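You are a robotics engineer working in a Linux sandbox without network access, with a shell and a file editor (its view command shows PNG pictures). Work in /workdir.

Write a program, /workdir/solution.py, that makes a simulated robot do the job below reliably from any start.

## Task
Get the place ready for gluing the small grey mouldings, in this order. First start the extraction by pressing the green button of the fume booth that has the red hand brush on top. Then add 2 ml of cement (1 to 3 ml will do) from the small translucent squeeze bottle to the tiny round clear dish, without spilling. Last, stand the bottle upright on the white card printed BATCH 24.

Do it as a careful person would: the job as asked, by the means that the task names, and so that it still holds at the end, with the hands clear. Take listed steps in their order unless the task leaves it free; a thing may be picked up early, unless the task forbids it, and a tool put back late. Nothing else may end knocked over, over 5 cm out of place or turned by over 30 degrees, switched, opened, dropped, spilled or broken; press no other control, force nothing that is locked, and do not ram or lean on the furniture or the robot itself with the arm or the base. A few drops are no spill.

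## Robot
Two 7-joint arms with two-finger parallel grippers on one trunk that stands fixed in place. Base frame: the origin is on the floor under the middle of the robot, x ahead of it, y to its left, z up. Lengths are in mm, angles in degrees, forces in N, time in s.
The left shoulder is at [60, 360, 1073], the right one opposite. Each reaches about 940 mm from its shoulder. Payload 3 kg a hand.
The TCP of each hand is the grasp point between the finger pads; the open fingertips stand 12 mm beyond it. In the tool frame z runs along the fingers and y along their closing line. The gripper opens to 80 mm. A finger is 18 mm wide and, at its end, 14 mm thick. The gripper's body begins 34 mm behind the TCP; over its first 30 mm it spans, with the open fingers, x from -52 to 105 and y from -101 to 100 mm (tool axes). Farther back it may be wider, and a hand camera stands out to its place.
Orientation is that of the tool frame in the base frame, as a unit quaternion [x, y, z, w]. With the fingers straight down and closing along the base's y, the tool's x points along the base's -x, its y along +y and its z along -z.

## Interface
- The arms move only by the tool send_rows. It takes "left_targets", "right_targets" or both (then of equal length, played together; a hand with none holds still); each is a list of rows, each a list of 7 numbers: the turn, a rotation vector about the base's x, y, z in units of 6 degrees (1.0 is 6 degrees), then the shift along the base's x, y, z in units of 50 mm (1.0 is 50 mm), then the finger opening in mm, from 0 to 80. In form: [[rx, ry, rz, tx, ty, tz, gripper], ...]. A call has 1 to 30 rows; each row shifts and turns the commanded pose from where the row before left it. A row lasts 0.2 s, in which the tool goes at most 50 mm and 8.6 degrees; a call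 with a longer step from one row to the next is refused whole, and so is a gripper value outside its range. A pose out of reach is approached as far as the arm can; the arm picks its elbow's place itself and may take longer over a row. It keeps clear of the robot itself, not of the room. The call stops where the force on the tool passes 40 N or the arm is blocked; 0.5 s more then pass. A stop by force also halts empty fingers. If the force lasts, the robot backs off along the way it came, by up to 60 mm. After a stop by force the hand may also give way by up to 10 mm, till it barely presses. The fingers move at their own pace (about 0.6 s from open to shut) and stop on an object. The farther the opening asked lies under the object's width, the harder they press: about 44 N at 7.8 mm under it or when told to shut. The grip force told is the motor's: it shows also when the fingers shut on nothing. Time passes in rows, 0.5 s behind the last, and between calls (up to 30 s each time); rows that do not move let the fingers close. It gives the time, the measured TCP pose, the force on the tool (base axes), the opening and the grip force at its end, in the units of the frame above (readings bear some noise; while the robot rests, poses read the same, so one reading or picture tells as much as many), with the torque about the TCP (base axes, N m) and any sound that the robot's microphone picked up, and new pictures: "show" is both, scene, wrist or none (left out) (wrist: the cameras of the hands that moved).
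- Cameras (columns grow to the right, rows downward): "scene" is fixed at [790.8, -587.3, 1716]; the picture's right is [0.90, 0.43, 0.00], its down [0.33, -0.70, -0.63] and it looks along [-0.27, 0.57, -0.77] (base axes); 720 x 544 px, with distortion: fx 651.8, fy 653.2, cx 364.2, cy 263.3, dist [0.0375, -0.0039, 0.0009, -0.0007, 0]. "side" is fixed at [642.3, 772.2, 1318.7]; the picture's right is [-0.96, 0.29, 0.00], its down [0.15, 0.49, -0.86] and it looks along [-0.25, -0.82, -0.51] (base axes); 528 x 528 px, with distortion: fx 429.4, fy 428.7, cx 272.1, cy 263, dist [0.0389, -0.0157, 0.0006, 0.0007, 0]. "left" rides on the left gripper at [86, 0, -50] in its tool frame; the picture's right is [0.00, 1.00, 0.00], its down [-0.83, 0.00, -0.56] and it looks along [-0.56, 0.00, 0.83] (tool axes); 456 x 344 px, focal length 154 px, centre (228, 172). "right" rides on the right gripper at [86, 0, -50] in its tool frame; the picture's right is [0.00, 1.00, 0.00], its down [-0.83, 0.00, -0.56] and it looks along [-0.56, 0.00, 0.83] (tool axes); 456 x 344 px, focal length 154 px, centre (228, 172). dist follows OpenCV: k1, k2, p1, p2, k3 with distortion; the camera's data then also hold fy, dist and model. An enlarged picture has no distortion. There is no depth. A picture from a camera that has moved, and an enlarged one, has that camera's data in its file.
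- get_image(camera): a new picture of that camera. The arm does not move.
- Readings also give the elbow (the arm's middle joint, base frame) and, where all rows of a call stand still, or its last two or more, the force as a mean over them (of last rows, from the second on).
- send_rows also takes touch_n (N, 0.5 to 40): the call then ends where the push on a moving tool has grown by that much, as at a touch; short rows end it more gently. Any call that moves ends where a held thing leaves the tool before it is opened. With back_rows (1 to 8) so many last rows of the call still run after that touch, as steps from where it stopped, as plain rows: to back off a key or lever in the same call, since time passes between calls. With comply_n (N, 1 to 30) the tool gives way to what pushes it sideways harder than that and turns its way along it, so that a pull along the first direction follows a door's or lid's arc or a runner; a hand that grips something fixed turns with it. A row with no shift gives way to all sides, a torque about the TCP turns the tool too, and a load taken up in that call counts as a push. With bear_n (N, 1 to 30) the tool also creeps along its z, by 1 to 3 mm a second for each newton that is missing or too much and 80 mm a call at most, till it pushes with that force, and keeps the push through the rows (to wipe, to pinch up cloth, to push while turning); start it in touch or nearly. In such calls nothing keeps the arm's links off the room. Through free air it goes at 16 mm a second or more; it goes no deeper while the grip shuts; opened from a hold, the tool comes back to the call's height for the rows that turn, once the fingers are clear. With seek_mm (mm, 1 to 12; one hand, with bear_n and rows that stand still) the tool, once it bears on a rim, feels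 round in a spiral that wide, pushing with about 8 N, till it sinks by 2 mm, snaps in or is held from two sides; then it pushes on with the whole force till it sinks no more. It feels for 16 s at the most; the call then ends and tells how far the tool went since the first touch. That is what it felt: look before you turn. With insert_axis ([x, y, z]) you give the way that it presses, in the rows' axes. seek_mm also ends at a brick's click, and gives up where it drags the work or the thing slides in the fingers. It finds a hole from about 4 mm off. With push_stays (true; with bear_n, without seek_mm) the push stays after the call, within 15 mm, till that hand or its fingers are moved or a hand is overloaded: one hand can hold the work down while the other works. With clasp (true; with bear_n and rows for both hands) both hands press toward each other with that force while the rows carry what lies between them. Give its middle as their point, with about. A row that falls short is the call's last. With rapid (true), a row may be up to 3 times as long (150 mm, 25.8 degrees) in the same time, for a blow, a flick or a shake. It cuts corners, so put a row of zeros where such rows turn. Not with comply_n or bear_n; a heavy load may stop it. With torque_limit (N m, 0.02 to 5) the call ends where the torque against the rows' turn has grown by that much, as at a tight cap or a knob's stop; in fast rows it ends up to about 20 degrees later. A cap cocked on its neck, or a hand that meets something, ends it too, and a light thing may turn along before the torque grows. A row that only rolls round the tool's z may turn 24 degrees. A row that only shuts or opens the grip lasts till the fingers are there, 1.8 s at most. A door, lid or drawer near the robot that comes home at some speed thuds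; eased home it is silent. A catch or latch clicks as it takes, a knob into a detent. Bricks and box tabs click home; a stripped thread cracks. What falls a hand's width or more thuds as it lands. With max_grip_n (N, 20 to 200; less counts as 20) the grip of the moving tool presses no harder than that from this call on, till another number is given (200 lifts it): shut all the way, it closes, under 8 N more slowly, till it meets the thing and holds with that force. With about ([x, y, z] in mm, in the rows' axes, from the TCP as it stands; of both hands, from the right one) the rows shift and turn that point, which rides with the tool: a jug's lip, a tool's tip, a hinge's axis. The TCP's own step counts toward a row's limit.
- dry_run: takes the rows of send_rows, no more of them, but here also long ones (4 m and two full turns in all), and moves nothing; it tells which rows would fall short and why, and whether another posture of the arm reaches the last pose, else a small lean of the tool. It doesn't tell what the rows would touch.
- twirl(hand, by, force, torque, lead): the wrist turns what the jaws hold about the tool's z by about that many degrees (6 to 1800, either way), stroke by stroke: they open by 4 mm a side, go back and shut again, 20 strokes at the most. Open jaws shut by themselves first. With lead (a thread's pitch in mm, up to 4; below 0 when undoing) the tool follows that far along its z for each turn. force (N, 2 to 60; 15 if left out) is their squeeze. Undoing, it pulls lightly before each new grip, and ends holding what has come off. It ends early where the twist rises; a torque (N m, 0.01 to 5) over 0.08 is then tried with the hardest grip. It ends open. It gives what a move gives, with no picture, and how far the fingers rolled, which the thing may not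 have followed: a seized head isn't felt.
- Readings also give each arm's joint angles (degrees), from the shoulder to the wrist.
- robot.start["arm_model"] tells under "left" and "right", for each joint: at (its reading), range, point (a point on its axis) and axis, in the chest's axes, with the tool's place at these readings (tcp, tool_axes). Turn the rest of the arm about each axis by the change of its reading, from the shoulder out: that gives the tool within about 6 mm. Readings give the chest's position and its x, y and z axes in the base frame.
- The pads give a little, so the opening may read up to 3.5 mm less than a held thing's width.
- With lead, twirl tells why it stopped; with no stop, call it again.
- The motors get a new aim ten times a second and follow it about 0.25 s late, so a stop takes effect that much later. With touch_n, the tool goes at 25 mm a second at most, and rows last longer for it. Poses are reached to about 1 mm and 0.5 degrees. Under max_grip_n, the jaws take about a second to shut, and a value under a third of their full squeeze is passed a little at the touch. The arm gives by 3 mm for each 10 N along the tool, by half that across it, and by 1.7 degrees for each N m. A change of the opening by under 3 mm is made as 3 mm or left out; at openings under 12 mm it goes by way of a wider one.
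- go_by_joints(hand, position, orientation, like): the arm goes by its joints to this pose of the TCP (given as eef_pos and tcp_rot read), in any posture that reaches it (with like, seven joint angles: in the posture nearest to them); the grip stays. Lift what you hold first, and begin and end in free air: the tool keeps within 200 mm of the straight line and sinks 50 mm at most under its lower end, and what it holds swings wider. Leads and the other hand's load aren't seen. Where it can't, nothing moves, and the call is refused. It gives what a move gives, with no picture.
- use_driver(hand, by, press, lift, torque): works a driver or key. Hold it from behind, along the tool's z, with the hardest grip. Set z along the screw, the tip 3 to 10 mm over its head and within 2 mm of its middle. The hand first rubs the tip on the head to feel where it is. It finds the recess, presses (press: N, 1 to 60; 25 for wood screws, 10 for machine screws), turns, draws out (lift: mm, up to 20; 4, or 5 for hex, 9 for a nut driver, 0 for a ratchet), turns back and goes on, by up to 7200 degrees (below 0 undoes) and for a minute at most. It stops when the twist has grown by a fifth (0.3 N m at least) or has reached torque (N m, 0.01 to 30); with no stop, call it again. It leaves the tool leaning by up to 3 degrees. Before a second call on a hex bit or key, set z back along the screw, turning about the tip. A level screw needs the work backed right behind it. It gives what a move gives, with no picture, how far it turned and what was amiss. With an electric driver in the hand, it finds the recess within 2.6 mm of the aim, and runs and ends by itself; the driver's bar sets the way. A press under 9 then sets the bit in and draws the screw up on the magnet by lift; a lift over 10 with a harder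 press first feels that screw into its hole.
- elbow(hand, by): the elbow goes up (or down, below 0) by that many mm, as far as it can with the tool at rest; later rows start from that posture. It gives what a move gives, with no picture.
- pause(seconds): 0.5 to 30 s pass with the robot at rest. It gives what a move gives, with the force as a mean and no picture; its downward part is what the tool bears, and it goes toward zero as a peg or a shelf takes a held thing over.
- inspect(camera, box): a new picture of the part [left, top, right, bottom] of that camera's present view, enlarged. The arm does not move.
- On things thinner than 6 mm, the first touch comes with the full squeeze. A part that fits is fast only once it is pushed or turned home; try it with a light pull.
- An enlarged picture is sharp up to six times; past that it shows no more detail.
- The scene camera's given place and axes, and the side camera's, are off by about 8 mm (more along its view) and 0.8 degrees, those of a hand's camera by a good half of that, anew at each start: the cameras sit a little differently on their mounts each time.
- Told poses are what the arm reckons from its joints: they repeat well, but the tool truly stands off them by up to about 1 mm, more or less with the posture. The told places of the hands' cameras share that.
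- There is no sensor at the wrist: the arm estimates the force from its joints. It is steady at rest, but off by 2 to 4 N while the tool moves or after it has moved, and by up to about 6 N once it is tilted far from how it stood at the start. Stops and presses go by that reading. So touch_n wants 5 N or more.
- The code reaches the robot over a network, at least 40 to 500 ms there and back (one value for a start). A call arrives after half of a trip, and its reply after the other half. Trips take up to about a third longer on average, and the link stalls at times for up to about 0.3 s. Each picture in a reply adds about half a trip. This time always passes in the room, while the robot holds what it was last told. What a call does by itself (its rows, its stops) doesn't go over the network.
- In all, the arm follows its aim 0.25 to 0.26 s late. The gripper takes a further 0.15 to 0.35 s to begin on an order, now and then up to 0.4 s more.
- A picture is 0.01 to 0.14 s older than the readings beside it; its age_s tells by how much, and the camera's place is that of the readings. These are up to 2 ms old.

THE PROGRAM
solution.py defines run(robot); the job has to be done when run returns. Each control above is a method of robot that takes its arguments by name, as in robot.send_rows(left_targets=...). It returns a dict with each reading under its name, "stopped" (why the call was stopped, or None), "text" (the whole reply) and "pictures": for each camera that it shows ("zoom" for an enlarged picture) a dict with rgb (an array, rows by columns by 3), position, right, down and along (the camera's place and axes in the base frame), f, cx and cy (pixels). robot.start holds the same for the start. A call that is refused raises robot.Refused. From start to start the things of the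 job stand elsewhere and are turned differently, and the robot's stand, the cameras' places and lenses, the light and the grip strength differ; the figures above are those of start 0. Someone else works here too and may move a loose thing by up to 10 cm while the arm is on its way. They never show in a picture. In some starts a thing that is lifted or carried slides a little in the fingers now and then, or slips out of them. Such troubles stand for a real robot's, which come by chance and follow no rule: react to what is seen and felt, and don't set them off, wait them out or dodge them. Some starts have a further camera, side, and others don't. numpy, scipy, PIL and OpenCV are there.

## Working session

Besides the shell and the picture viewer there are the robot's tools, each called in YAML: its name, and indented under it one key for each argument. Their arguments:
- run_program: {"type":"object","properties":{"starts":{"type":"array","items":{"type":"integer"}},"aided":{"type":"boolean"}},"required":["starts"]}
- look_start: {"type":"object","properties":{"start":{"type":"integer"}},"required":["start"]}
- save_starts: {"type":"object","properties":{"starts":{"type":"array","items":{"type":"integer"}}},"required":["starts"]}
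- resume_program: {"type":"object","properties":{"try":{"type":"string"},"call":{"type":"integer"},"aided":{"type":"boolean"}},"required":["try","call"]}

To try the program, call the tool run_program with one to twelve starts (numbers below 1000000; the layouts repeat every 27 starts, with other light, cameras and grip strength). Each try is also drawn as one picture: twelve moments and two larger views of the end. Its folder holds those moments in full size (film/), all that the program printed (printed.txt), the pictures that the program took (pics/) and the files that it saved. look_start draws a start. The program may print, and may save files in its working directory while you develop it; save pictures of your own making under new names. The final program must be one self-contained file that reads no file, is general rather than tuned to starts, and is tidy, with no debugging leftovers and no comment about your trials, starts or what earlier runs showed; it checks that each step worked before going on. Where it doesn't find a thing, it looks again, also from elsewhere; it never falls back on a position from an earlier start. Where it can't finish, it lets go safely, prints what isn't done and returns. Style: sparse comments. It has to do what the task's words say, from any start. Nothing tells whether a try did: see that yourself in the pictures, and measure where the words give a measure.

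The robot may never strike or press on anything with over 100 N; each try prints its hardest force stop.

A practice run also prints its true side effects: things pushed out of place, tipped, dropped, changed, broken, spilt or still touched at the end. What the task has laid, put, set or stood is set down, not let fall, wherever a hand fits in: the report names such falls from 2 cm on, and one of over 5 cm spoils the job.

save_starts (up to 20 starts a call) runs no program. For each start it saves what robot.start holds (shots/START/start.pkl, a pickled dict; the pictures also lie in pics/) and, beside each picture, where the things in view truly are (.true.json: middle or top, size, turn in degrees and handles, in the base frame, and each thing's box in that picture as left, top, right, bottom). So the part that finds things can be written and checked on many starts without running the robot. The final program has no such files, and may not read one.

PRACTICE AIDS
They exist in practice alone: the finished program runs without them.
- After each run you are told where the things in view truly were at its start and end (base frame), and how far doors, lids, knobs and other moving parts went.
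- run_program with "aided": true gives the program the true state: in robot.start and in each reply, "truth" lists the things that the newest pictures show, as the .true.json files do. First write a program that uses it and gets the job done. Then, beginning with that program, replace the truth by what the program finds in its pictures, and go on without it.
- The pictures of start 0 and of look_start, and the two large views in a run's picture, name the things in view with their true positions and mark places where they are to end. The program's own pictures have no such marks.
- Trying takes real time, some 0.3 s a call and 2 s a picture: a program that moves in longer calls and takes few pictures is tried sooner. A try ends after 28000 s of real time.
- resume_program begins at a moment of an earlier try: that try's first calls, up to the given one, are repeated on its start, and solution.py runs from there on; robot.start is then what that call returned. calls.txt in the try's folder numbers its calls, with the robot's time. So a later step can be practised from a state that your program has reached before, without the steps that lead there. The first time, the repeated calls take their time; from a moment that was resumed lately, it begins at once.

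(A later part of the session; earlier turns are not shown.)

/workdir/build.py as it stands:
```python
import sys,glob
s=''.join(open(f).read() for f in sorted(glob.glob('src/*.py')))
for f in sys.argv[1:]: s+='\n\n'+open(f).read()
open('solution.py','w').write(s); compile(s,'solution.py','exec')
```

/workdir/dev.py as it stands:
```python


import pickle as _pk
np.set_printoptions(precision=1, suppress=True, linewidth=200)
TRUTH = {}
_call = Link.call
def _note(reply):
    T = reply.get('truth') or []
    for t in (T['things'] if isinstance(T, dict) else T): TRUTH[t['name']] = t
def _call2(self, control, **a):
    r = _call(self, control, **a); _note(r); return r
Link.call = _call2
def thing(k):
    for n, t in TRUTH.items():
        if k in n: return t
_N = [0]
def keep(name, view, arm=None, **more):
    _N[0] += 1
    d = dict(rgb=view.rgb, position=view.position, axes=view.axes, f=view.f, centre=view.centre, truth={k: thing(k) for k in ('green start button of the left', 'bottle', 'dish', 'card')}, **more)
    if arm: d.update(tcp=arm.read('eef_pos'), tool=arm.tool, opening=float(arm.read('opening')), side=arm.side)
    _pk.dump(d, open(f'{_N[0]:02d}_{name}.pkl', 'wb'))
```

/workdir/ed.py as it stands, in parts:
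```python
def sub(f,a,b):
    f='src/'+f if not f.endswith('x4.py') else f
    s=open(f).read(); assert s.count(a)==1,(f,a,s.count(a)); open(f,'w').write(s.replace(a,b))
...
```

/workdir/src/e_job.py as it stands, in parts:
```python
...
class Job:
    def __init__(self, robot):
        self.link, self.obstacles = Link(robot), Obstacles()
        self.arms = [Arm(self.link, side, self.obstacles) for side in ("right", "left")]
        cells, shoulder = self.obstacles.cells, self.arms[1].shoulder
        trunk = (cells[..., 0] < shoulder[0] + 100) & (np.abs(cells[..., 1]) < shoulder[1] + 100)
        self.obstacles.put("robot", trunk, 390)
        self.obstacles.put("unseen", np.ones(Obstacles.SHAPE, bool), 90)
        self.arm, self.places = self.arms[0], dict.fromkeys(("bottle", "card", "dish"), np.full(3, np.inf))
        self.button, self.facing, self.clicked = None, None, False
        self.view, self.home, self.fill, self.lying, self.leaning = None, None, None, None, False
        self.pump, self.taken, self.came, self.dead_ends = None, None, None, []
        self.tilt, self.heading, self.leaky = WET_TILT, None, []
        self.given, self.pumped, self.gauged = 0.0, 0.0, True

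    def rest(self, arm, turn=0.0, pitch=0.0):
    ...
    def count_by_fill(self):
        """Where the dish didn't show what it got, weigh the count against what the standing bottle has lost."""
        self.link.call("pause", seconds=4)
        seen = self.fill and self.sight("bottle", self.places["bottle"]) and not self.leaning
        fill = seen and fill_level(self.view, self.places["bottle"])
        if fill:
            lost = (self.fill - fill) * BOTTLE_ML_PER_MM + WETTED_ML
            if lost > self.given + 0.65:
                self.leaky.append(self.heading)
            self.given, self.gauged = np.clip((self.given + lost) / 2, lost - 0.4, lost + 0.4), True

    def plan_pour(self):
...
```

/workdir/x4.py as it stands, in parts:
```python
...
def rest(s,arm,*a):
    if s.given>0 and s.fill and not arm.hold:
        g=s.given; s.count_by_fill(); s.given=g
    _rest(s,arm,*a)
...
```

run_program:
  starts: [433,435,460,462,473,482,487,489]

```text
start 433: the program ran to its end; ended at 524 s after 310 calls; force stops 0; side effects: none; picture: runs/074_start433/film.png
truly, at the start (base frame, mm): green start button of the left fume booth middle [844.0, -213.0, 898.0], slid to -0.0 (shut 0.0, open 4.0); squeeze bottle of plastic cement middle [570.0, 122.0, 791.0], turned -160.0 degrees; clear cement dish middle [685.0, 395.0, 753.0], turned 120.0 degrees; batch card middle [362.0, 191.0, 751.0], turned 154.0 degrees; cone peg middle [586.0, 204.0, 752.0], turned 150.0 degrees; cone peg middle [606.0, 220.0, 752.0], turned -70.0 degrees; plain-headed moulding middle [650.0, 277.0, 754.0], turned -65.0 degrees; cone peg middle [602.0, 201.0, 752.0], turned 160.0 degrees; cone peg middle [620.0, 222.0, 752.0], turned 10.0 degrees; small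 moulding middle [661.0, 351.0, 752.0], turned -90.0 degrees; cone peg middle [594.0, 188.0, 752.0], turned -30.0 degrees; cone peg middle [632.0, 208.0, 752.0], turned -120.0 degrees; cone peg middle [615.0, 195.0, 752.0], turned -10.0 degrees; small moulding middle [674.0, 333.0, 752.0], turned -40.0 degrees; cone peg middle [586.0, 173.0, 752.0], turned 70.0 degrees; cone peg middle [607.0, 181.0, 752.0], turned 25.0 degrees
truly, at the end (base frame, mm): green start button of the left fume booth middle [844.0, -213.0, 898.0], slid to -0.0 (shut 0.0, open 4.0); squeeze bottle of plastic cement middle [363.0, 191.0, 794.0], turned 77.0 degrees; clear cement dish middle [686.0, 395.0, 753.0], turned 120.0 degrees; batch card middle [362.0, 191.0, 751.0], turned 153.0 degrees
truly, parts that move: green start button of the left fume booth slides from 0 (shut) to 4 (open) mm: -0 at the start, -0 to 3.5 on the way, -0 at the end; red stop button of the left fume booth slides from 0 (shut) to 4 (open) mm: -0 at the start, -0 to -0 on the way, -0 at the end; fan speed knob of the left fume booth turns from 0 (shut) to 120 (open) degrees: 0 at the start, 0 to 0 on the way, 0 at the end
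survey| 43 b 0.40 [571.1 123.5] | 48 c 0.72 [363.1 192.6] | 55 d 0.50 [686.9 394.6] | 62 b 0.38 [572.3 122.9] | 71 b 0.34 [569.5 121.3] | FILL 24.0| .20.9 j-0.6 ......99 d 0.60 [686.  394.3] | 
DOSE h-300 l4 L None| (11.1) .>19.6 given 0.51/0.51| ......notouch 0.1| .147 b 0.33 [568.1 120.4] | 152 b 0.35 [567.7 120.8] | FILL lost 0.25| 154 b 0.35 [567.9 120.9] | .20.3 .......182 d 0.29 [686.5 394.1] | 
DOSE h-300 l4 L None| (10.7) 19.9 (10.6) 19.8 (13.9) .>19.7 given 0.73/0.86| ......notouch 0.0| .240 b 0.35 [567.3 120.1] | 245 b 0.36 [567.1 119.8] | FILL lost 0.47| 246 b 0.34 [567.  119.8] | .19.9 ........274 d 0.28 [686.6 394. ] | 
DOSE h-300 l4 L None| (10.7) 20.0 (10.7) 20.2 (14.0) .>20.5 given 0.99/1.25| ......notouch -0.1| .332 b 0.32 [565.7 119.4] | 337 b 0.34 [565.4 119.8] | FILL lost 0.85| 339 b 0.34 [565.5 119.4] | .20.4 j-0.1 .......367 d 0.39 [686.7 394.2] | 
DOSE h-300 l4 L None| (10.6) 20.5 (10.2) 20.2 (13.9) .>20.5 given 1.32/1.64| ......touch 0.0| .425 b 0.34 [564.6 119.4] | 430 b 0.35 [564.3 119.5] | FILL lost 1.45| 432 b 0.33 [564.3 119.7] | .19.8 ........460 d 0.38 [686.6 394. ] | 
DOSE h-300 l4 L None| (10.2) 20.6 (10.5) 20.2 (13.8) .>20.1 given 1.76/2.02| ......503 c 0.59 [362.5 192. ] | ..touch -0.1| .516 b 0.32 [363.9 192.2] | 521 b 0.34 [363.8 192.5] | FILL lost 1.82| Done: the extraction is on, about 1.8 ml were added, and the bottle stands on the card.

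start 435: the program ran to its end; ended at 283 s after 192 calls; force stops 0; side effects: none; picture: runs/074_start435/film.png
truly, at the start (base frame, mm): green start button of the left fume booth middle [894.0, -213.0, 898.0], slid to -0.0 (shut 0.0, open 4.0); squeeze bottle of plastic cement middle [632.0, 341.0, 791.0], turned -170.0 degrees; clear cement dish middle [745.0, 388.0, 753.0], turned -38.0 degrees; batch card middle [408.0, 274.0, 751.0], turned 162.0 degrees; cone peg middle [636.0, 204.0, 752.0], turned 150.0 degrees; cone peg middle [656.0, 220.0, 752.0], turned -70.0 degrees; cone peg middle [652.0, 201.0, 752.0], turned 160.0 degrees; cone peg middle [644.0, 187.0, 752.0], turned -30.0 degrees; cone peg middle [670.0, 221.0, 752.0], turned 10.0 degrees; cone peg middle [665.0, 195.0, 752.0], turned -10.0 degrees; cone peg middle [657.0, 181.0, 752.0], turned 25.0 degrees; cone peg middle [659.0, 163.0, 752.0], turned -140.0 degrees; cone peg middle [682.0, 208.0, 752.0], turned -120.0 degrees; plain-headed moulding middle [700.0, 277.0, 754.0], turned -65.0 degrees; cone peg middle [680.0, 192.0, 752.0], turned 110.0 degrees; small moulding middle [724.0, 333.0, 752.0], turned -40.0 degrees
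truly, at the end (base frame, mm): green start button of the left fume booth middle [894.0, -213.0, 898.0], slid to -0.0 (shut 0.0, open 4.0); squeeze bottle of plastic cement middle [408.0, 277.0, 794.0], turned -101.0 degrees; clear cement dish middle [746.0, 388.0, 753.0], turned -38.0 degrees; batch card middle [408.0, 274.0, 751.0], turned 162.0 degrees
truly, parts that move: green start button of the left fume booth slides from 0 (shut) to 4 (open) mm: -0 at the start, -0 to 3.6 on the way, -0 at the end; red stop button of the left fume booth slides from 0 (shut) to 4 (open) mm: -0 at the start, -0 to -0 on the way, -0 at the end; fan speed knob of the left fume booth turns from 0 (shut) to 120 (open) degrees: 0 at the start, 0 to 0 on the way, 0 at the end
survey| 37 b 0.54 [630.  340.1] | 41 c 0.78 [406.7 273.9] | 48 d 0.51 [744.8 387.6] d7| 53 b 0.50 [631.4 342.3] | 56 b 0.37 [631.7 339.9] | FILL 25.05| .19.8 ....71 d 0.36 [745.5 387.7] | 
DOSE h45 l4 L None| (13.4) .>19.4 given 0.36/0.36| ..notouch -0.5| .104 b 0.34 [633.  339.8] | 109 b 0.37 [632.9 339.9] | FILL lost 0.47| 110 b 0.33 [632.9 339.6] | .19.8 .j+1.3 ..124 d 0.31 [745.4 387.1] | 
DOSE h45 l4 L None| (12.8) .>19.6 given 0.83/0.77| .j+2.7 notouch -0.2| .158 b 0.33 [638.2 334.4] d7| 162 b 0.33 [638.7 334.1] | FILL lost 1.00| 164 b 0.36 [638.5 334.1] | .20.0 ....178 d 0.36 [745.4 387.3] | 
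DOSE h45 l4 L None| (12.6) .>19.8 given 1.34/1.20| j+0.0 .notouch -0.5| .210 b 0.32 [639.8 333.1] | 215 b 0.32 [639.7 332.8] | FILL lost 1.22| 217 b 0.34 [639.6 332.9] | .19.4 ....231 d 0.53 [745.4 387.1] | 
DOSE h45 l4 L None| (12.7) .>20.5 given 1.75/1.67| .......263 c 0.64 [406.7 275.1] | ..touch 0.0| .274 b 0.38 [407.5 276.9] | 279 b 0.37 [407.5 277.2] | FILL lost 1.75| Done: the extraction is on, about 1.8 ml were added, and the bottle stands on the card.

start 460: the program ran to its end; ended at 510 s after 265 calls; force stops 0; side effects: none; picture: runs/074_start460/film.png
truly, at the start (base frame, mm): green start button of the left fume booth middle [844.0, -213.0, 898.0], slid to -0.0 (shut 0.0, open 4.0); squeeze bottle of plastic cement middle [570.0, 122.0, 791.0], turned -160.0 degrees; clear cement dish middle [685.0, 395.0, 753.0], turned 120.0 degrees; batch card middle [362.0, 191.0, 751.0], turned 153.0 degrees; red stop button of the left fume booth middle [844.0, -219.0, 985.0], slid to -0.0 (shut 0.0, open 4.0); cone peg middle [586.0, 204.0, 752.0], turned 150.0 degrees; cone peg middle [606.0, 220.0, 752.0], turned -70.0 degrees; cone peg middle [602.0, 201.0, 752.0], turned 160.0 degrees; cone peg middle [594.0, 187.0, 752.0], turned -30.0 degrees; cone peg middle [620.0, 221.0, 752.0], turned 10.0 degrees; cone peg middle [586.0, 173.0, 752.0], turned 70.0 degrees; cone peg middle [615.0, 195.0, 752.0], turned -10.0 degrees; cone peg middle [632.0, 208.0, 752.0], turned -120.0 degrees; cone peg middle [607.0, 181.0, 752.0], turned 25.0 degrees; cone peg middle [630.0, 192.0, 752.0], turned 110.0 degrees; cone peg middle [609.0, 163.0, 752.0], turned -140.0 degrees
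truly, at the end (base frame, mm): green start button of the left fume booth middle [844.0, -213.0, 898.0], slid to -0.0 (shut 0.0, open 4.0); squeeze bottle of plastic cement middle [362.0, 190.0, 794.0], turned 153.0 degrees; clear cement dish middle [686.0, 395.0, 753.0], turned 119.0 degrees; batch card middle [362.0, 191.0, 751.0], turned 153.0 degrees
truly, parts that move: green start button of the left fume booth slides from 0 (shut) to 4 (open) mm: -0 at the start, -0 to 3.8 on the way, -0 at the end; red stop button of the left fume booth slides from 0 (shut) to 4 (open) mm: -0 at the start, -0 to -0 on the way, -0 at the end; fan speed knob of the left fume booth turns from 0 (shut) to 120 (open) degrees: 0 at the start, 0 to 0 on the way, 0 at the end
survey| 52 b 0.44 [570.2 122. ] | 57 c 0.72 [361.8 191.2] | 66 d 0.56 [685.6 394.4] | 73 b 0.42 [570.3 121.6] | 80 b 0.39 [570.3 120.7] | FILL 23.85| .17.4 ........115 d 0.34 [685.8 394. ] | 
DOSE h-330 l4 L None| (12.2) .>17.4 given 0.31/0.31| ......touch -0.4| .170 b 0.35 [569.7 120.4] | 176 b 0.37 [569.8 120.6] | FILL lost -0.42| 178 b 0.36 [569.9 120.5] | .17.3 .......209 d 0.33 [685.9 393.9] | 
DOSE h-300 l4 L None| (11.6) .>17.1 given 0.27/0.64| ......notouch -0.5| .264 b 0.34 [570.  120.5] | 270 b 0.35 [570.3 120.8] | FILL lost 0.03| 272 b 0.36 [570.5 120.9] | .17.4 .......305 d 0.32 [686.1 393.3] | 
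DOSE h-315 l8 L None| (12.0) .>17.1 given 0.46/0.95| .....notouch -0.4| .358 b 0.33 [569.3 119.4] | 364 b 0.33 [569.2 119.4] | FILL lost 1.30| 366 b 0.35 [568.9 120.4] | .17.5 .......398 d 0.42 [686.3 393.3] | 
DOSE h-300 l8 L None| (11.8) .>16.4 given 1.18/1.22| ......notouch -0.6| .453 b 0.31 [568.6 120.1] | 459 b 0.34 [568.6 120.7] | FILL lost 1.82| 461 b 0.36 [568.5 120.7] | .17.2 .......484 c 0.69 [361.4 190.2] | ..touch 0.4| .500 b 0.34 [361.1 191.3] | 506 b 0.39 [361.5 190. ] | FILL lost 2.27| Done: the extraction is on, about 1.5 ml were added, and the bottle stands on the card.

start 462: the program ran to its end; ended at 315 s after 202 calls; force stops 0; side effects: none; picture: runs/074_start462/film.png
truly, at the start (base frame, mm): green start button of the left fume booth middle [894.0, -213.0, 898.0], slid to -0.0 (shut 0.0, open 4.0); squeeze bottle of plastic cement middle [632.0, 341.0, 791.0], turned -170.0 degrees; clear cement dish middle [745.0, 388.0, 753.0], turned -38.0 degrees; batch card middle [408.0, 274.0, 751.0], turned 162.0 degrees; cone peg middle [636.0, 204.0, 752.0], turned 150.0 degrees; plain-headed moulding middle [700.0, 277.0, 754.0], turned -65.0 degrees; cone peg middle [652.0, 201.0, 752.0], turned 160.0 degrees; cone peg middle [644.0, 187.0, 752.0], turned -30.0 degrees; cone peg middle [682.0, 208.0, 752.0], turned -120.0 degrees; cone peg middle [680.0, 192.0, 752.0], turned 110.0 degrees; cone peg middle [659.0, 163.0, 752.0], turned -140.0 degrees; cone peg middle [732.0, 127.0, 752.0], turned 50.0 degrees; sheet of paper with paint spots middle [958.0, 405.0, 1060.0], its own corners [[904.0, 456.0, 1060.0], [912.0, 346.0, 1060.0], [1012.0, 353.0, 1060.0], [1004.0, 463.0, 1060.0]], 100% lying open; crumpled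 tape scrap middle [807.0, 185.0, 753.0], turned -125.0 degrees; blue dispensing needle middle [798.0, 168.0, 753.0], turned -148.0 degrees; plate moulding middle [845.0, 299.0, 752.0], turned 80.0 degrees
truly, at the end (base frame, mm): green start button of the left fume booth middle [894.0, -213.0, 898.0], slid to -0.0 (shut 0.0, open 4.0); squeeze bottle of plastic cement middle [408.0, 273.0, 794.0], turned -26.0 degrees; clear cement dish middle [746.0, 388.0, 753.0], turned -38.0 degrees; batch card middle [408.0, 274.0, 751.0], turned 162.0 degrees
truly, parts that move: green start button of the left fume booth slides from 0 (shut) to 4 (open) mm: -0 at the start, -0 to 3.8 on the way, -0 at the end; red stop button of the left fume booth slides from 0 (shut) to 4 (open) mm: -0 at the start, -0 to -0 on the way, -0 at the end; fan speed knob of the left fume booth turns from 0 (shut) to 120 (open) degrees: 0 at the start, 0 to 0 on the way, 0 at the end
survey| 39 b 0.50 [632.2 339.9] | 43 c 0.75 [408.9 273.3] | 49 d 0.54 [744.7 387.2] | 55 b 0.50 [631.5 340.3] | 59 b 0.35 [631.3 340.3] | FILL 24.55| .18.4 ...72 d 0.36 [745.4 388.4] | 
DOSE h30 l4 L None| (11.6) .>18.4 given 0.41/0.41| .touch 0.0| .104 b 0.35 [630.  340.1] | 109 b 0.37 [630.  340.2] | FILL lost 0.17| 111 b 0.37 [629.7 340.1] | .17.7 h18.5 p66 [-50.8   0.5  23.8]|ASIDE| touch 0.6| .126 b 0.43 [628.7 339.6] | 128 b 0.38 [629. 340.] | .18.6 h13.0 p66 [-46.1   0.2  20.2]|ASIDE| touch 0.4| .143 b 0.41 [628.6 338.7] | 145 b 0.37 [628.8 339. ] | .18.0 ...159 d 0.37 [745.8 388.4] | 
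DOSE h30 l4 L None| (11.5) .>18.8 given 0.73/0.85| .touch 0.9| .191 b 0.37 [628.5 338.2] | 196 b 0.37 [628.5 338.6] | FILL lost 0.85| 197 b 0.37 [628.6 338.4] | .18.6 ...210 d 0.38 [746.  388.4] | 
DOSE h30 l4 L None| (11.2) .>18.9 given 1.25/1.31| .touch 0.0| .243 b 0.38 [628.6 338.1] | 248 b 0.38 [628.5 338.1] | FILL lost 1.22| 249 b 0.35 [628.3 338.2] | .17.1 ....264 d 0.47 [745.8 387.8] | 
DOSE h60 l4 L None| (11.6) .>18.7 given 1.66/1.73| .....295 c 0.62 [407.8 273. ] | ..touch 0.7| .307 b 0.32 [408.1 273. ] | 312 b 0.35 [408.1 273. ] | FILL lost 1.67| Done: the extraction is on, about 1.7 ml were added, and the bottle stands on the card.

start 473: the program ran to its end; ended at 353 s after 189 calls; force stops 0; side effects: none; picture: runs/074_start473/film.png
truly, at the start (base frame, mm): green start button of the left fume booth middle [844.0, -163.0, 898.0], slid to -0.0 (shut 0.0, open 4.0); squeeze bottle of plastic cement middle [585.0, 164.0, 791.0], turned 124.0 degrees; clear cement dish middle [649.0, 461.0, 753.0], turned 143.0 degrees; batch card middle [388.0, 247.0, 751.0], turned 77.0 degrees; red stop button of the left fume booth middle [844.0, -169.0, 985.0], slid to -0.0 (shut 0.0, open 4.0); big blue parts bin middle [639.0, -257.0, 790.0], turned -95.0 degrees; cone peg middle [586.0, 254.0, 752.0], turned 150.0 degrees; cone peg middle [606.0, 270.0, 752.0], turned -70.0 degrees; cone peg middle [602.0, 251.0, 752.0], turned 160.0 degrees; cone peg middle [594.0, 237.0, 752.0], turned -30.0 degrees; cone peg middle [586.0, 223.0, 752.0], turned 70.0 degrees; cone peg middle [620.0, 271.0, 752.0], turned 10.0 degrees; cone peg middle [615.0, 245.0, 752.0], turned -10.0 degrees; cone peg middle [607.0, 231.0, 752.0], turned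 25.0 degrees; cone peg middle [632.0, 258.0, 752.0], turned -120.0 degrees; cone peg middle [609.0, 213.0, 752.0], turned -140.0 degrees
truly, at the end (base frame, mm): green start button of the left fume booth middle [844.0, -163.0, 898.0], slid to -0.0 (shut 0.0, open 4.0); squeeze bottle of plastic cement middle [387.0, 246.0, 794.0], turned -10.0 degrees; clear cement dish middle [649.0, 461.0, 753.0], turned 143.0 degrees; batch card middle [388.0, 247.0, 751.0], turned 77.0 degrees
truly, parts that move: green start button of the left fume booth slides from 0 (shut) to 4 (open) mm: -0 at the start, -0 to 3.7 on the way, -0 at the end; red stop button of the left fume booth slides from 0 (shut) to 4 (open) mm: -0 at the start, -0 to -0 on the way, -0 at the end; fan speed knob of the left fume booth turns from 0 (shut) to 120 (open) degrees: 0 at the start, 0 to 0 on the way, 0 at the end
survey| 47 b 0.53 [584.3 163.5] | 52 c 0.75 [388.  246.7] | 60 d 0.48 [649.1 460.9] | 66 b 0.39 [585.2 164.2] | 72 b 0.33 [584.8 165. ] | FILL 24.7| .18.3 .......102 d 0.40 [648.8 461.3] | 
DOSE h-330 l0 L None| (15.3) 19.3 (12.1) .>18.8 given 0.40/0.40| .....notouch -0.1| .157 b 0.34 [586. 165.] | 162 b 0.34 [585.9 165.1] | FILL lost 0.78| 164 b 0.34 [585.9 165.1] | .18.4 .......194 d 0.26 [649.7 461.2] | 
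DOSE h-330 l0 L None| (15.0) 18.5 (12.1) .>18.1 given 0.95/0.76| .....notouch 0.1| .250 b 0.32 [586.8 164. ] | 255 b 0.32 [586.  164.6] | FILL lost 1.30| 257 b 0.33 [586.1 164.5] | .18.6 .......287 d 0.28 [649.3 461.3] | 
DOSE h-330 l0 L None| (15.4) 18.6 (11.7) .>18.2 given 1.51/1.15| .....328 c 0.72 [387.5 246.9] | ..notouch -0.2| .343 b 0.36 [386.7 245.9] | 348 b 0.32 [386.6 246.1] | FILL lost 1.97| Done: the extraction is on, about 1.5 ml were added, and the bottle stands on the card.

start 482: the program ran to its end; ended at 291 s after 193 calls; force stops 0; side effects: none; picture: runs/074_start482/film.png
truly, at the start (base frame, mm): green start button of the left fume booth middle [894.0, -213.0, 898.0], slid to -0.0 (shut 0.0, open 4.0); squeeze bottle of plastic cement middle [550.0, 242.0, 791.0], turned 56.0 degrees; clear cement dish middle [753.0, 345.0, 753.0], turned 5.0 degrees; batch card middle [492.0, 436.0, 751.0], turned -119.0 degrees; red stop button of the left fume booth middle [894.0, -219.0, 985.0], slid to -0.0 (shut 0.0, open 4.0); big blue parts bin middle [689.0, -307.0, 790.0], turned -95.0 degrees; fan speed knob of the left fume booth middle [891.0, -219.0, 820.0], turned to 0.0 degrees (shut 0.0, open 120.0); cone peg middle [652.0, 201.0, 752.0], turned 160.0 degrees; plain-headed moulding middle [700.0, 277.0, 754.0], turned -65.0 degrees; cone peg middle [644.0, 187.0, 752.0], turned -30.0 degrees; cone peg middle [657.0, 181.0, 752.0], turned 25.0 degrees; cone peg middle [680.0, 192.0, 752.0], turned 110.0 degrees; black-headed moulding middle [704.0, -55.0, 754.0], turned 80.0 degrees; cone peg middle [659.0, 163.0, 752.0], turned -140.0 degrees; black-headed moulding middle [727.0, -48.0, 754.0], turned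 -80.0 degrees; black-headed moulding middle [692.0, -37.0, 754.0], turned -130.0 degrees
truly, at the end (base frame, mm): green start button of the left fume booth middle [894.0, -213.0, 898.0], slid to -0.0 (shut 0.0, open 4.0); squeeze bottle of plastic cement middle [493.0, 436.0, 794.0], turned -123.0 degrees; clear cement dish middle [753.0, 345.0, 753.0], turned 4.0 degrees; batch card middle [492.0, 436.0, 751.0], turned -119.0 degrees
truly, parts that move: green start button of the left fume booth slides from 0 (shut) to 4 (open) mm: -0 at the start, -0 to 3.8 on the way, -0 at the end; red stop button of the left fume booth slides from 0 (shut) to 4 (open) mm: -0 at the start, -0 to -0 on the way, -0 at the end; fan speed knob of the left fume booth turns from 0 (shut) to 120 (open) degrees: 0 at the start, 0 to 0 on the way, 0 at the end
survey| 41 b 0.47 [550.1 242.1] | 44 c 0.68 [492.8 436. ] | 52 d 0.55 [752.7 345.2] | 58 b 0.40 [549.6 242.3] | 60 b 0.34 [549.5 242.5] | FILL 24.2| .17.4 .......85 d 0.29 [753.8 344.2] | 
DOSE h-285 l0 L None| (13.0) .>21.0 given 0.48/0.48| .......touch 0.5| .130 b 0.37 [549.2 242.9] | 135 b 0.37 [549.2 242.8] | FILL lost 0.77| 137 b 0.33 [549.3 243.2] | .17.1 j+0.2 ......162 d 0.26 [753.4 344.3] | 
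DOSE h-285 l0 L None| (12.8) .>20.4 given 1.08/0.94| .......touch 0.1| .207 b 0.35 [549.1 242.8] | 212 b 0.37 [549.1 243.1] | FILL lost 1.30| 214 b 0.33 [549.2 243.3] | .17.4 .......238 d 0.52 [753.4 344.5] | 
DOSE h-285 l0 L None| (13.3) .>20.9 given 1.65/1.39| ......270 c 0.60 [492.4 436. ] | ..touch 0.1| .281 b 0.38 [493.6 436. ] | 286 b 0.37 [493.7 436. ] | FILL lost 1.22| Done: the extraction is on, about 1.6 ml were added, and the bottle stands on the card.

start 487: the program ran to its end; ended at 391 s after 248 calls; force stops 0; side effects: none; picture: runs/074_start487/film.png
truly, at the start (base frame, mm): green start button of the left fume booth middle [844.0, -213.0, 898.0], slid to -0.0 (shut 0.0, open 4.0); squeeze bottle of plastic cement middle [570.0, 122.0, 791.0], turned -160.0 degrees; clear cement dish middle [685.0, 395.0, 753.0], turned 120.0 degrees; batch card middle [362.0, 191.0, 751.0], turned 153.0 degrees; red stop button of the left fume booth middle [844.0, -219.0, 985.0], slid to -0.0 (shut 0.0, open 4.0); sheet of paper with paint spots middle [908.0, 405.0, 1060.0], its own corners [[854.0, 456.0, 1060.0], [862.0, 346.0, 1060.0], [962.0, 353.0, 1060.0], [954.0, 463.0, 1060.0]], 100% lying open; small moulding middle [674.0, 333.0, 752.0], turned -40.0 degrees; plain-headed moulding middle [650.0, 277.0, 754.0], turned -65.0 degrees; big blue parts bin middle [639.0, -307.0, 790.0], turned -95.0 degrees; cone peg middle [620.0, 221.0, 752.0], turned 10.0 degrees; cone peg middle [606.0, 220.0, 752.0], turned -70.0 degrees; cone peg middle [632.0, 208.0, 752.0], turned -120.0 degrees; cone peg middle [586.0, 204.0, 752.0], turned 150.0 degrees; cone peg middle [602.0, 201.0, 752.0], turned 160.0 degrees; cone peg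 middle [615.0, 195.0, 752.0], turned -10.0 degrees; cone peg middle [630.0, 192.0, 752.0], turned 110.0 degrees
truly, at the end (base frame, mm): green start button of the left fume booth middle [844.0, -213.0, 898.0], slid to -0.0 (shut 0.0, open 4.0); squeeze bottle of plastic cement middle [362.0, 190.0, 794.0], turned 78.0 degrees; clear cement dish middle [686.0, 395.0, 753.0], turned 120.0 degrees; batch card middle [362.0, 191.0, 751.0], turned 153.0 degrees
truly, parts that move: green start button of the left fume booth slides from 0 (shut) to 4 (open) mm: -0 at the start, -0 to 3.6 on the way, -0 at the end; red stop button of the left fume booth slides from 0 (shut) to 4 (open) mm: -0 at the start, -0 to -0 on the way, -0 at the end; fan speed knob of the left fume booth turns from 0 (shut) to 120 (open) degrees: 0 at the start, 0 to 0 on the way, 0 at the end
survey| 39 b 0.57 [570.6 120.3] | 43 c 0.70 [362.8 190.1] | 49 d NO 0.11 [656.8  37.8] | 52 d 0.53 [686.1 393.4] | 59 b 0.53 [570.2 120.2] | 66 b 0.35 [569.9 122.2] | FILL 24.35| .19.0 j+0.3 ......90 d 0.62 [685.5 393.7] | 
DOSE h-315 l4 L None| (10.3) 18.7 (10.1) 18.1 (13.5) .>19.4 given 0.35/0.35| .....notouch 0.3| .141 b 0.32 [569.4 122.4] | 146 b 0.35 [569.3 122.4] | FILL lost 0.70| 148 b 0.33 [569.1 122.4] | .18.4 j-0.5 ......173 d 0.34 [686.  393.1] | 
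DOSE h-315 l4 L None| (10.1) 18.2 (13.3) .>19.5 given 0.90/0.73| .....notouch -0.3| .220 b 0.35 [569.6 123.3] | 225 b 0.34 [569.5 123.3] | FILL lost 0.78| 226 b 0.36 [569.9 123.4] | .18.9 .......251 d 0.36 [685.5 393.4] | 
DOSE h-315 l4 L None| (10.4) 19.1 (10.1) 19.0 (13.1) .>18.9 given 1.19/1.07| .....notouch -1.0| .301 b 0.32 [569.1 124.5] | 306 b 0.32 [569.  124.3] | FILL lost 1.22| 308 b 0.33 [569.  124.5] | .18.4 .......332 d 0.45 [685.9 393.6] | 
DOSE h-315 l4 L None| (10.2) 18.5 (10.2) 19.1 (13.3) .>18.6 given 1.52/1.39| ......372 c 0.58 [362.4 189.4] | ..touch -0.5| .383 b 0.36 [362.7 189. ] | 388 b 0.38 [362.8 189.1] | FILL lost 1.30| Done: the extraction is on, about 1.5 ml were added, and the bottle stands on the card.

start 489: the program ran to its end; ended at 348 s after 186 calls; force stops 0; side effects: none; picture: runs/074_start489/film.png
truly, at the start (base frame, mm): green start button of the left fume booth middle [894.0, -213.0, 898.0], slid to -0.0 (shut 0.0, open 4.0); squeeze bottle of plastic cement middle [632.0, 341.0, 791.0], turned -170.0 degrees; clear cement dish middle [745.0, 388.0, 753.0], turned -38.0 degrees; batch card middle [408.0, 274.0, 751.0], turned 162.0 degrees; cone peg middle [636.0, 204.0, 752.0], turned 150.0 degrees; cone peg middle [656.0, 220.0, 752.0], turned -70.0 degrees; plain-headed moulding middle [700.0, 277.0, 754.0], turned -65.0 degrees; cone peg middle [652.0, 201.0, 752.0], turned 160.0 degrees; cone peg middle [670.0, 221.0, 752.0], turned 10.0 degrees; cone peg middle [644.0, 187.0, 752.0], turned -30.0 degrees; cone peg middle [682.0, 208.0, 752.0], turned -120.0 degrees; cone peg middle [665.0, 195.0, 752.0], turned -10.0 degrees; cone peg middle [636.0, 173.0, 752.0], turned 70.0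 degrees; cone peg middle [657.0, 181.0, 752.0], turned 25.0 degrees; cone peg middle [680.0, 192.0, 752.0], turned 110.0 degrees; cone peg middle [659.0, 163.0, 752.0], turned -140.0 degrees
truly, at the end (base frame, mm): green start button of the left fume booth middle [894.0, -213.0, 898.0], slid to -0.0 (shut 0.0, open 4.0); squeeze bottle of plastic cement middle [408.0, 274.0, 794.0], turned -34.0 degrees; clear cement dish middle [746.0, 388.0, 753.0], turned -38.0 degrees; batch card middle [408.0, 274.0, 751.0], turned 162.0 degrees
truly, parts that move: green start button of the left fume booth slides from 0 (shut) to 4 (open) mm: -0 at the start, -0 to 3.7 on the way, -0 at the end; red stop button of the left fume booth slides from 0 (shut) to 4 (open) mm: -0 at the start, -0 to -0 on the way, -0 at the end; fan speed knob of the left fume booth turns from 0 (shut) to 120 (open) degrees: 0 at the start, 0 to 0 on the way, 0 at the end
survey| 48 b 0.56 [631.6 340.1] | 53 c 0.75 [408.  273.3] | 61 d 0.53 [744.  387.2] | 68 b 0.52 [631.7 341.3] | 72 b 0.36 [630.9 340.6] | FILL 24.65| .17.3 ....90 d 0.58 [744.4 387.8] | 
DOSE h45 l4 L None| (13.3) .>20.8 given 0.45/0.45| ..notouch 0.1| .130 b 0.35 [630.6 340.2] | 135 b 0.34 [630.7 339.9] | FILL lost 0.62| 138 b 0.35 [630.8 340. ] | .20.3 ....156 d 0.31 [744.  387.4] | 
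DOSE h45 l4 L None| (13.6) .>20.2 given 0.93/0.85| ..notouch -0.5| .195 b 0.35 [630.8 340.3] | 201 b 0.36 [630.5 339.9] | FILL lost 0.70| 203 b 0.38 [630.6 340.2] | .17.0 ....222 d 0.32 [745.  388.3] | 
DOSE h45 l4 L None| (12.7) .>20.3 given 1.27/1.30| ..touch 0.2| .261 b 0.35 [630.4 339.5] | 266 b 0.35 [631.  339.6] | FILL lost 0.92| 268 b 0.32 [630.6 339.7] | .20.7 j-0.2 ..285 d 0.56 [745.2 388.4] | 
DOSE h30 l4 L None| (13.5) .>20.3 given 1.51/1.71| .....324 c 0.61 [408. 273.] | ..touch 0.3| .338 b 0.32 [407.9 272.9] | 344 b 0.32 [407.9 272.8] | FILL lost 1.75| Done: the extraction is on, about 1.5 ml were added, and the bottle stands on the card.
```

```bash
cd /workdir && cat > p.py <<'EOF'
from ed import *
f='e_job.py'
sub(f,'''        self.given, self.pumped, self.gauged = 0.0, 0.0, True
''','''        self.given, self.pumped, self.corrected, self.gauged = 0.0, 0.0, 0.0, True
''')
sub(f,'''            self.given, self.gauged = np.clip((self.given + lost) / 2, lost - 0.4, lost + 0.4), True
''','''            counted = self.given - self.corrected
            self.given, self.gauged = np.clip((counted + lost) / 2, lost - 0.4, lost + 0.4), True
            self.corrected = self.given - counted
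''')
EOF
python p.py; cat > e.py <<'EOF'

_run=run
def run(robot):
    robot.start['pictures']={s:robot.get_image(camera=s)['pictures'][s] for s in ('left','right')}
    _run(robot)
EOF
sed -i 's/g=s.given; s.count_by_fill(); s.given=g/g=s.given; s.count_by_fill(); s.given=g/' x4.py; python build.py dev.py x4.py e.py; awk 'NR>=84 && NR<=97' runs/073_start435/calls.txt | cut -c1-140
```

```text
84 130.1 s send_rows
85 130.2 s inspect
86 131.2 s send_rows
87 131.3 s inspect
88 134.5 s send_rows
89 136.8 s send_rows
90 138.2 s send_rows
91 142.9 s send_rows
92 143.0 s inspect
93 143.1 s inspect
94 143.2 s inspect
95 143.3 s inspect
96 145.0 s send_rows
97 145.0 s inspect
```

resume_program:
  try: "073_start435"
  call: 96

```text
start 435: the program ran to its end; ended at 458 s after 192 calls; force stops 0; side effects: none; picture: runs/075_start435/film.png
truly, at the start (base frame, mm): green start button of the left fume booth middle [894.0, -213.0, 898.0], slid to -0.0 (shut 0.0, open 4.0); squeeze bottle of plastic cement middle [632.0, 341.0, 791.0], turned -170.0 degrees; clear cement dish middle [745.0, 388.0, 753.0], turned -38.0 degrees; batch card middle [408.0, 274.0, 751.0], turned 162.0 degrees; cone peg middle [636.0, 204.0, 752.0], turned 150.0 degrees; cone peg middle [656.0, 220.0, 752.0], turned -70.0 degrees; cone peg middle [652.0, 201.0, 752.0], turned 160.0 degrees; cone peg middle [644.0, 187.0, 752.0], turned -30.0 degrees; cone peg middle [670.0, 221.0, 752.0], turned 10.0 degrees; cone peg middle [665.0, 195.0, 752.0], turned -10.0 degrees; cone peg middle [657.0, 181.0, 752.0], turned 25.0 degrees; cone peg middle [659.0, 163.0, 752.0], turned -140.0 degrees; cone peg middle [682.0, 208.0, 752.0], turned -120.0 degrees; plain-headed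 moulding middle [700.0, 277.0, 754.0], turned -65.0 degrees; cone peg middle [680.0, 192.0, 752.0], turned 110.0 degrees; small moulding middle [724.0, 333.0, 752.0], turned -40.0 degrees
truly, at the end (base frame, mm): green start button of the left fume booth middle [894.0, -213.0, 898.0], slid to -0.0 (shut 0.0, open 4.0); squeeze bottle of plastic cement middle [407.0, 275.0, 794.0], turned 27.0 degrees; clear cement dish middle [750.0, 392.0, 753.0], turned -40.0 degrees; batch card middle [408.0, 274.0, 751.0], turned 162.0 degrees
truly, parts that move: green start button of the left fume booth slides from 0 (shut) to 4 (open) mm: -0 at the start, -0 to 3.6 on the way, -0 at the end; red stop button of the left fume booth slides from 0 (shut) to 4 (open) mm: -0 at the start, -0 to -0 on the way, -0 at the end; fan speed knob of the left fume booth turns from 0 (shut) to 120 (open) degrees: 0 at the start, 0 to 0 on the way, 0 at the end
survey| LEAN 0.44 [702.  342.6]| 184 b 0.44 [702.  342.6] | 190 c 0.78 [406.2 273.7] | 196 d NO 0.14 [704.   37.9] d10| 200 d 0.34 [748.5 389.6] | 206 b 0.23 [703.5 339.6] | LEAN 0.33 [700.4 343.4]| 209 b 0.33 [700.4 343.4] | h8.4 p66 [-33.7   7.5  18.5]|17.5 h8.9 p66 [-31.   -0.6  16. ]|ASIDE| touch 4.0| h3.8 p68 [-32.1  -0.3  17.1]|LEAN 0.35 [698.1 339.6]| 239 b 0.35 [698.1 339.6] | 244 b 0.27 [695.7 338.4] | h12.4 p56 [-28.3   0.4  25.6]|20.0 j+2.5 .j+0.0 257 d 0.33 [749.2 390.8] | 
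DOSE h45 l4 L None| (12.6) .>20.2 given 0.46/0.46| .touch 2.9| .LEAN 0.32 [697.9 335. ]| 288 b 0.32 [697.9 335. ] d7| 296 b 0.27 [699.1 333.1] | h10.4 p57 [-29.    0.6  24.9]|18.0 ...309 d 0.49 [749.4 390.8] | 
DOSE h45 l4 (12.7) .>19.8 given 0.88/0.88| h3.5 p62 [-30.5  -0.1  22.3]|touch 1.7| .340 b 0.39 [704.7 340. ] | 346 b 0.38 [704.6 339.8] | .19.8 ...360 d 0.50 [749.5 390.8] | 
DOSE h45 l4 (12.6) .>20.3 given 1.34/1.34| .notouch -0.7| .391 b 0.38 [704.6 339.8] | 397 b 0.38 [704.5 339.3] | .20.1 ...411 d 0.52 [749.2 391.1] | 
DOSE h45 l4 (12.1) .>20.0 given 1.82/1.82| .......443 c 0.64 [406.7 274.9] | ..touch 0.5| .454 b 0.39 [406.1 275.8] | Done: the extraction is on, about 1.8 ml were added, and the bottle stands on the card.
```

View /workdir/runs/075_start435/film.png

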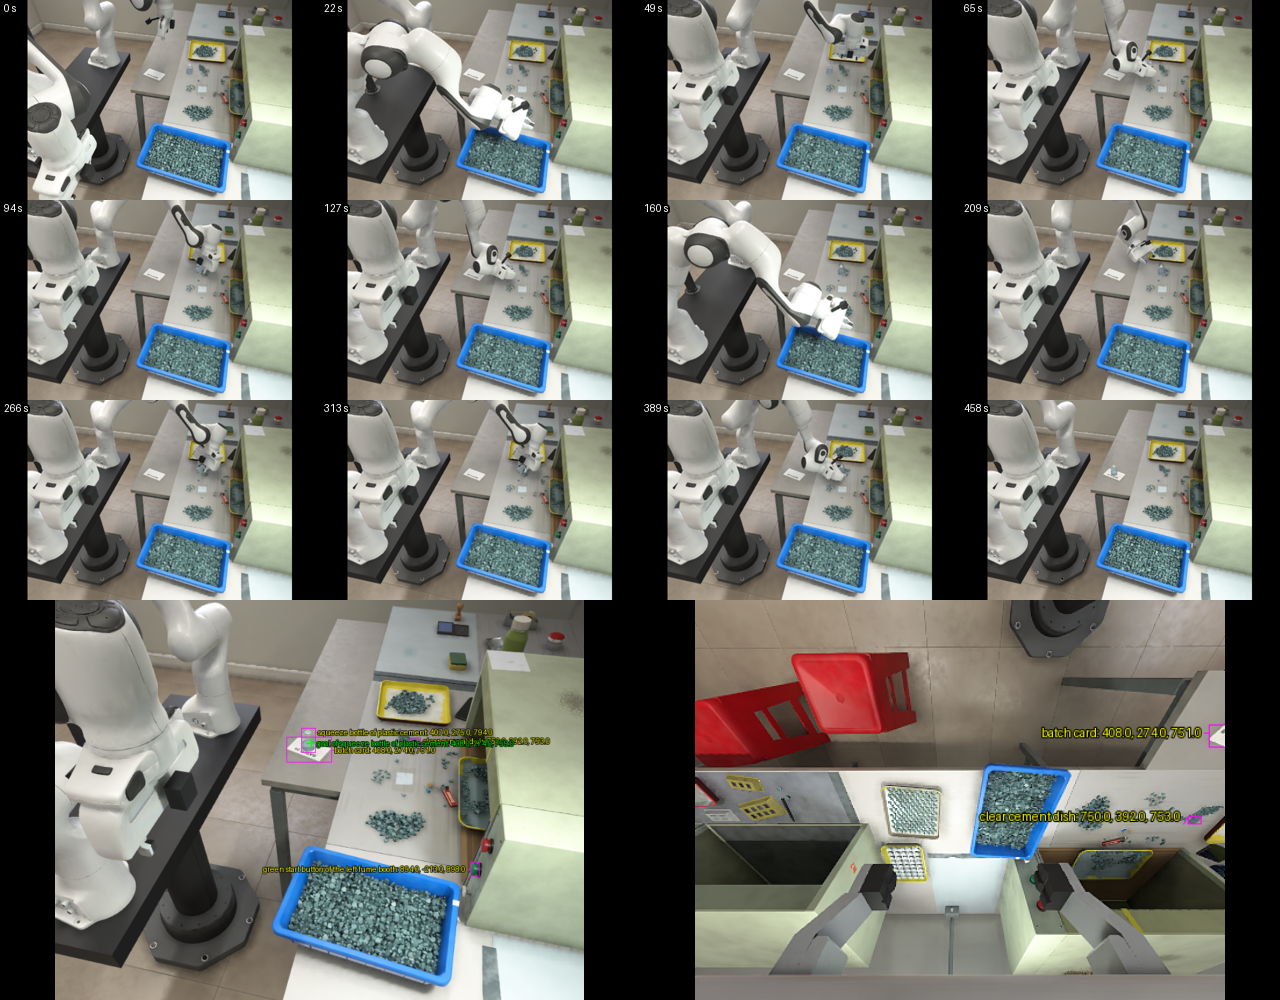

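```bash
cd /workdir && cp -r src src_v9 && python build.py dev.py x4.py
```

```text
(no output)
```

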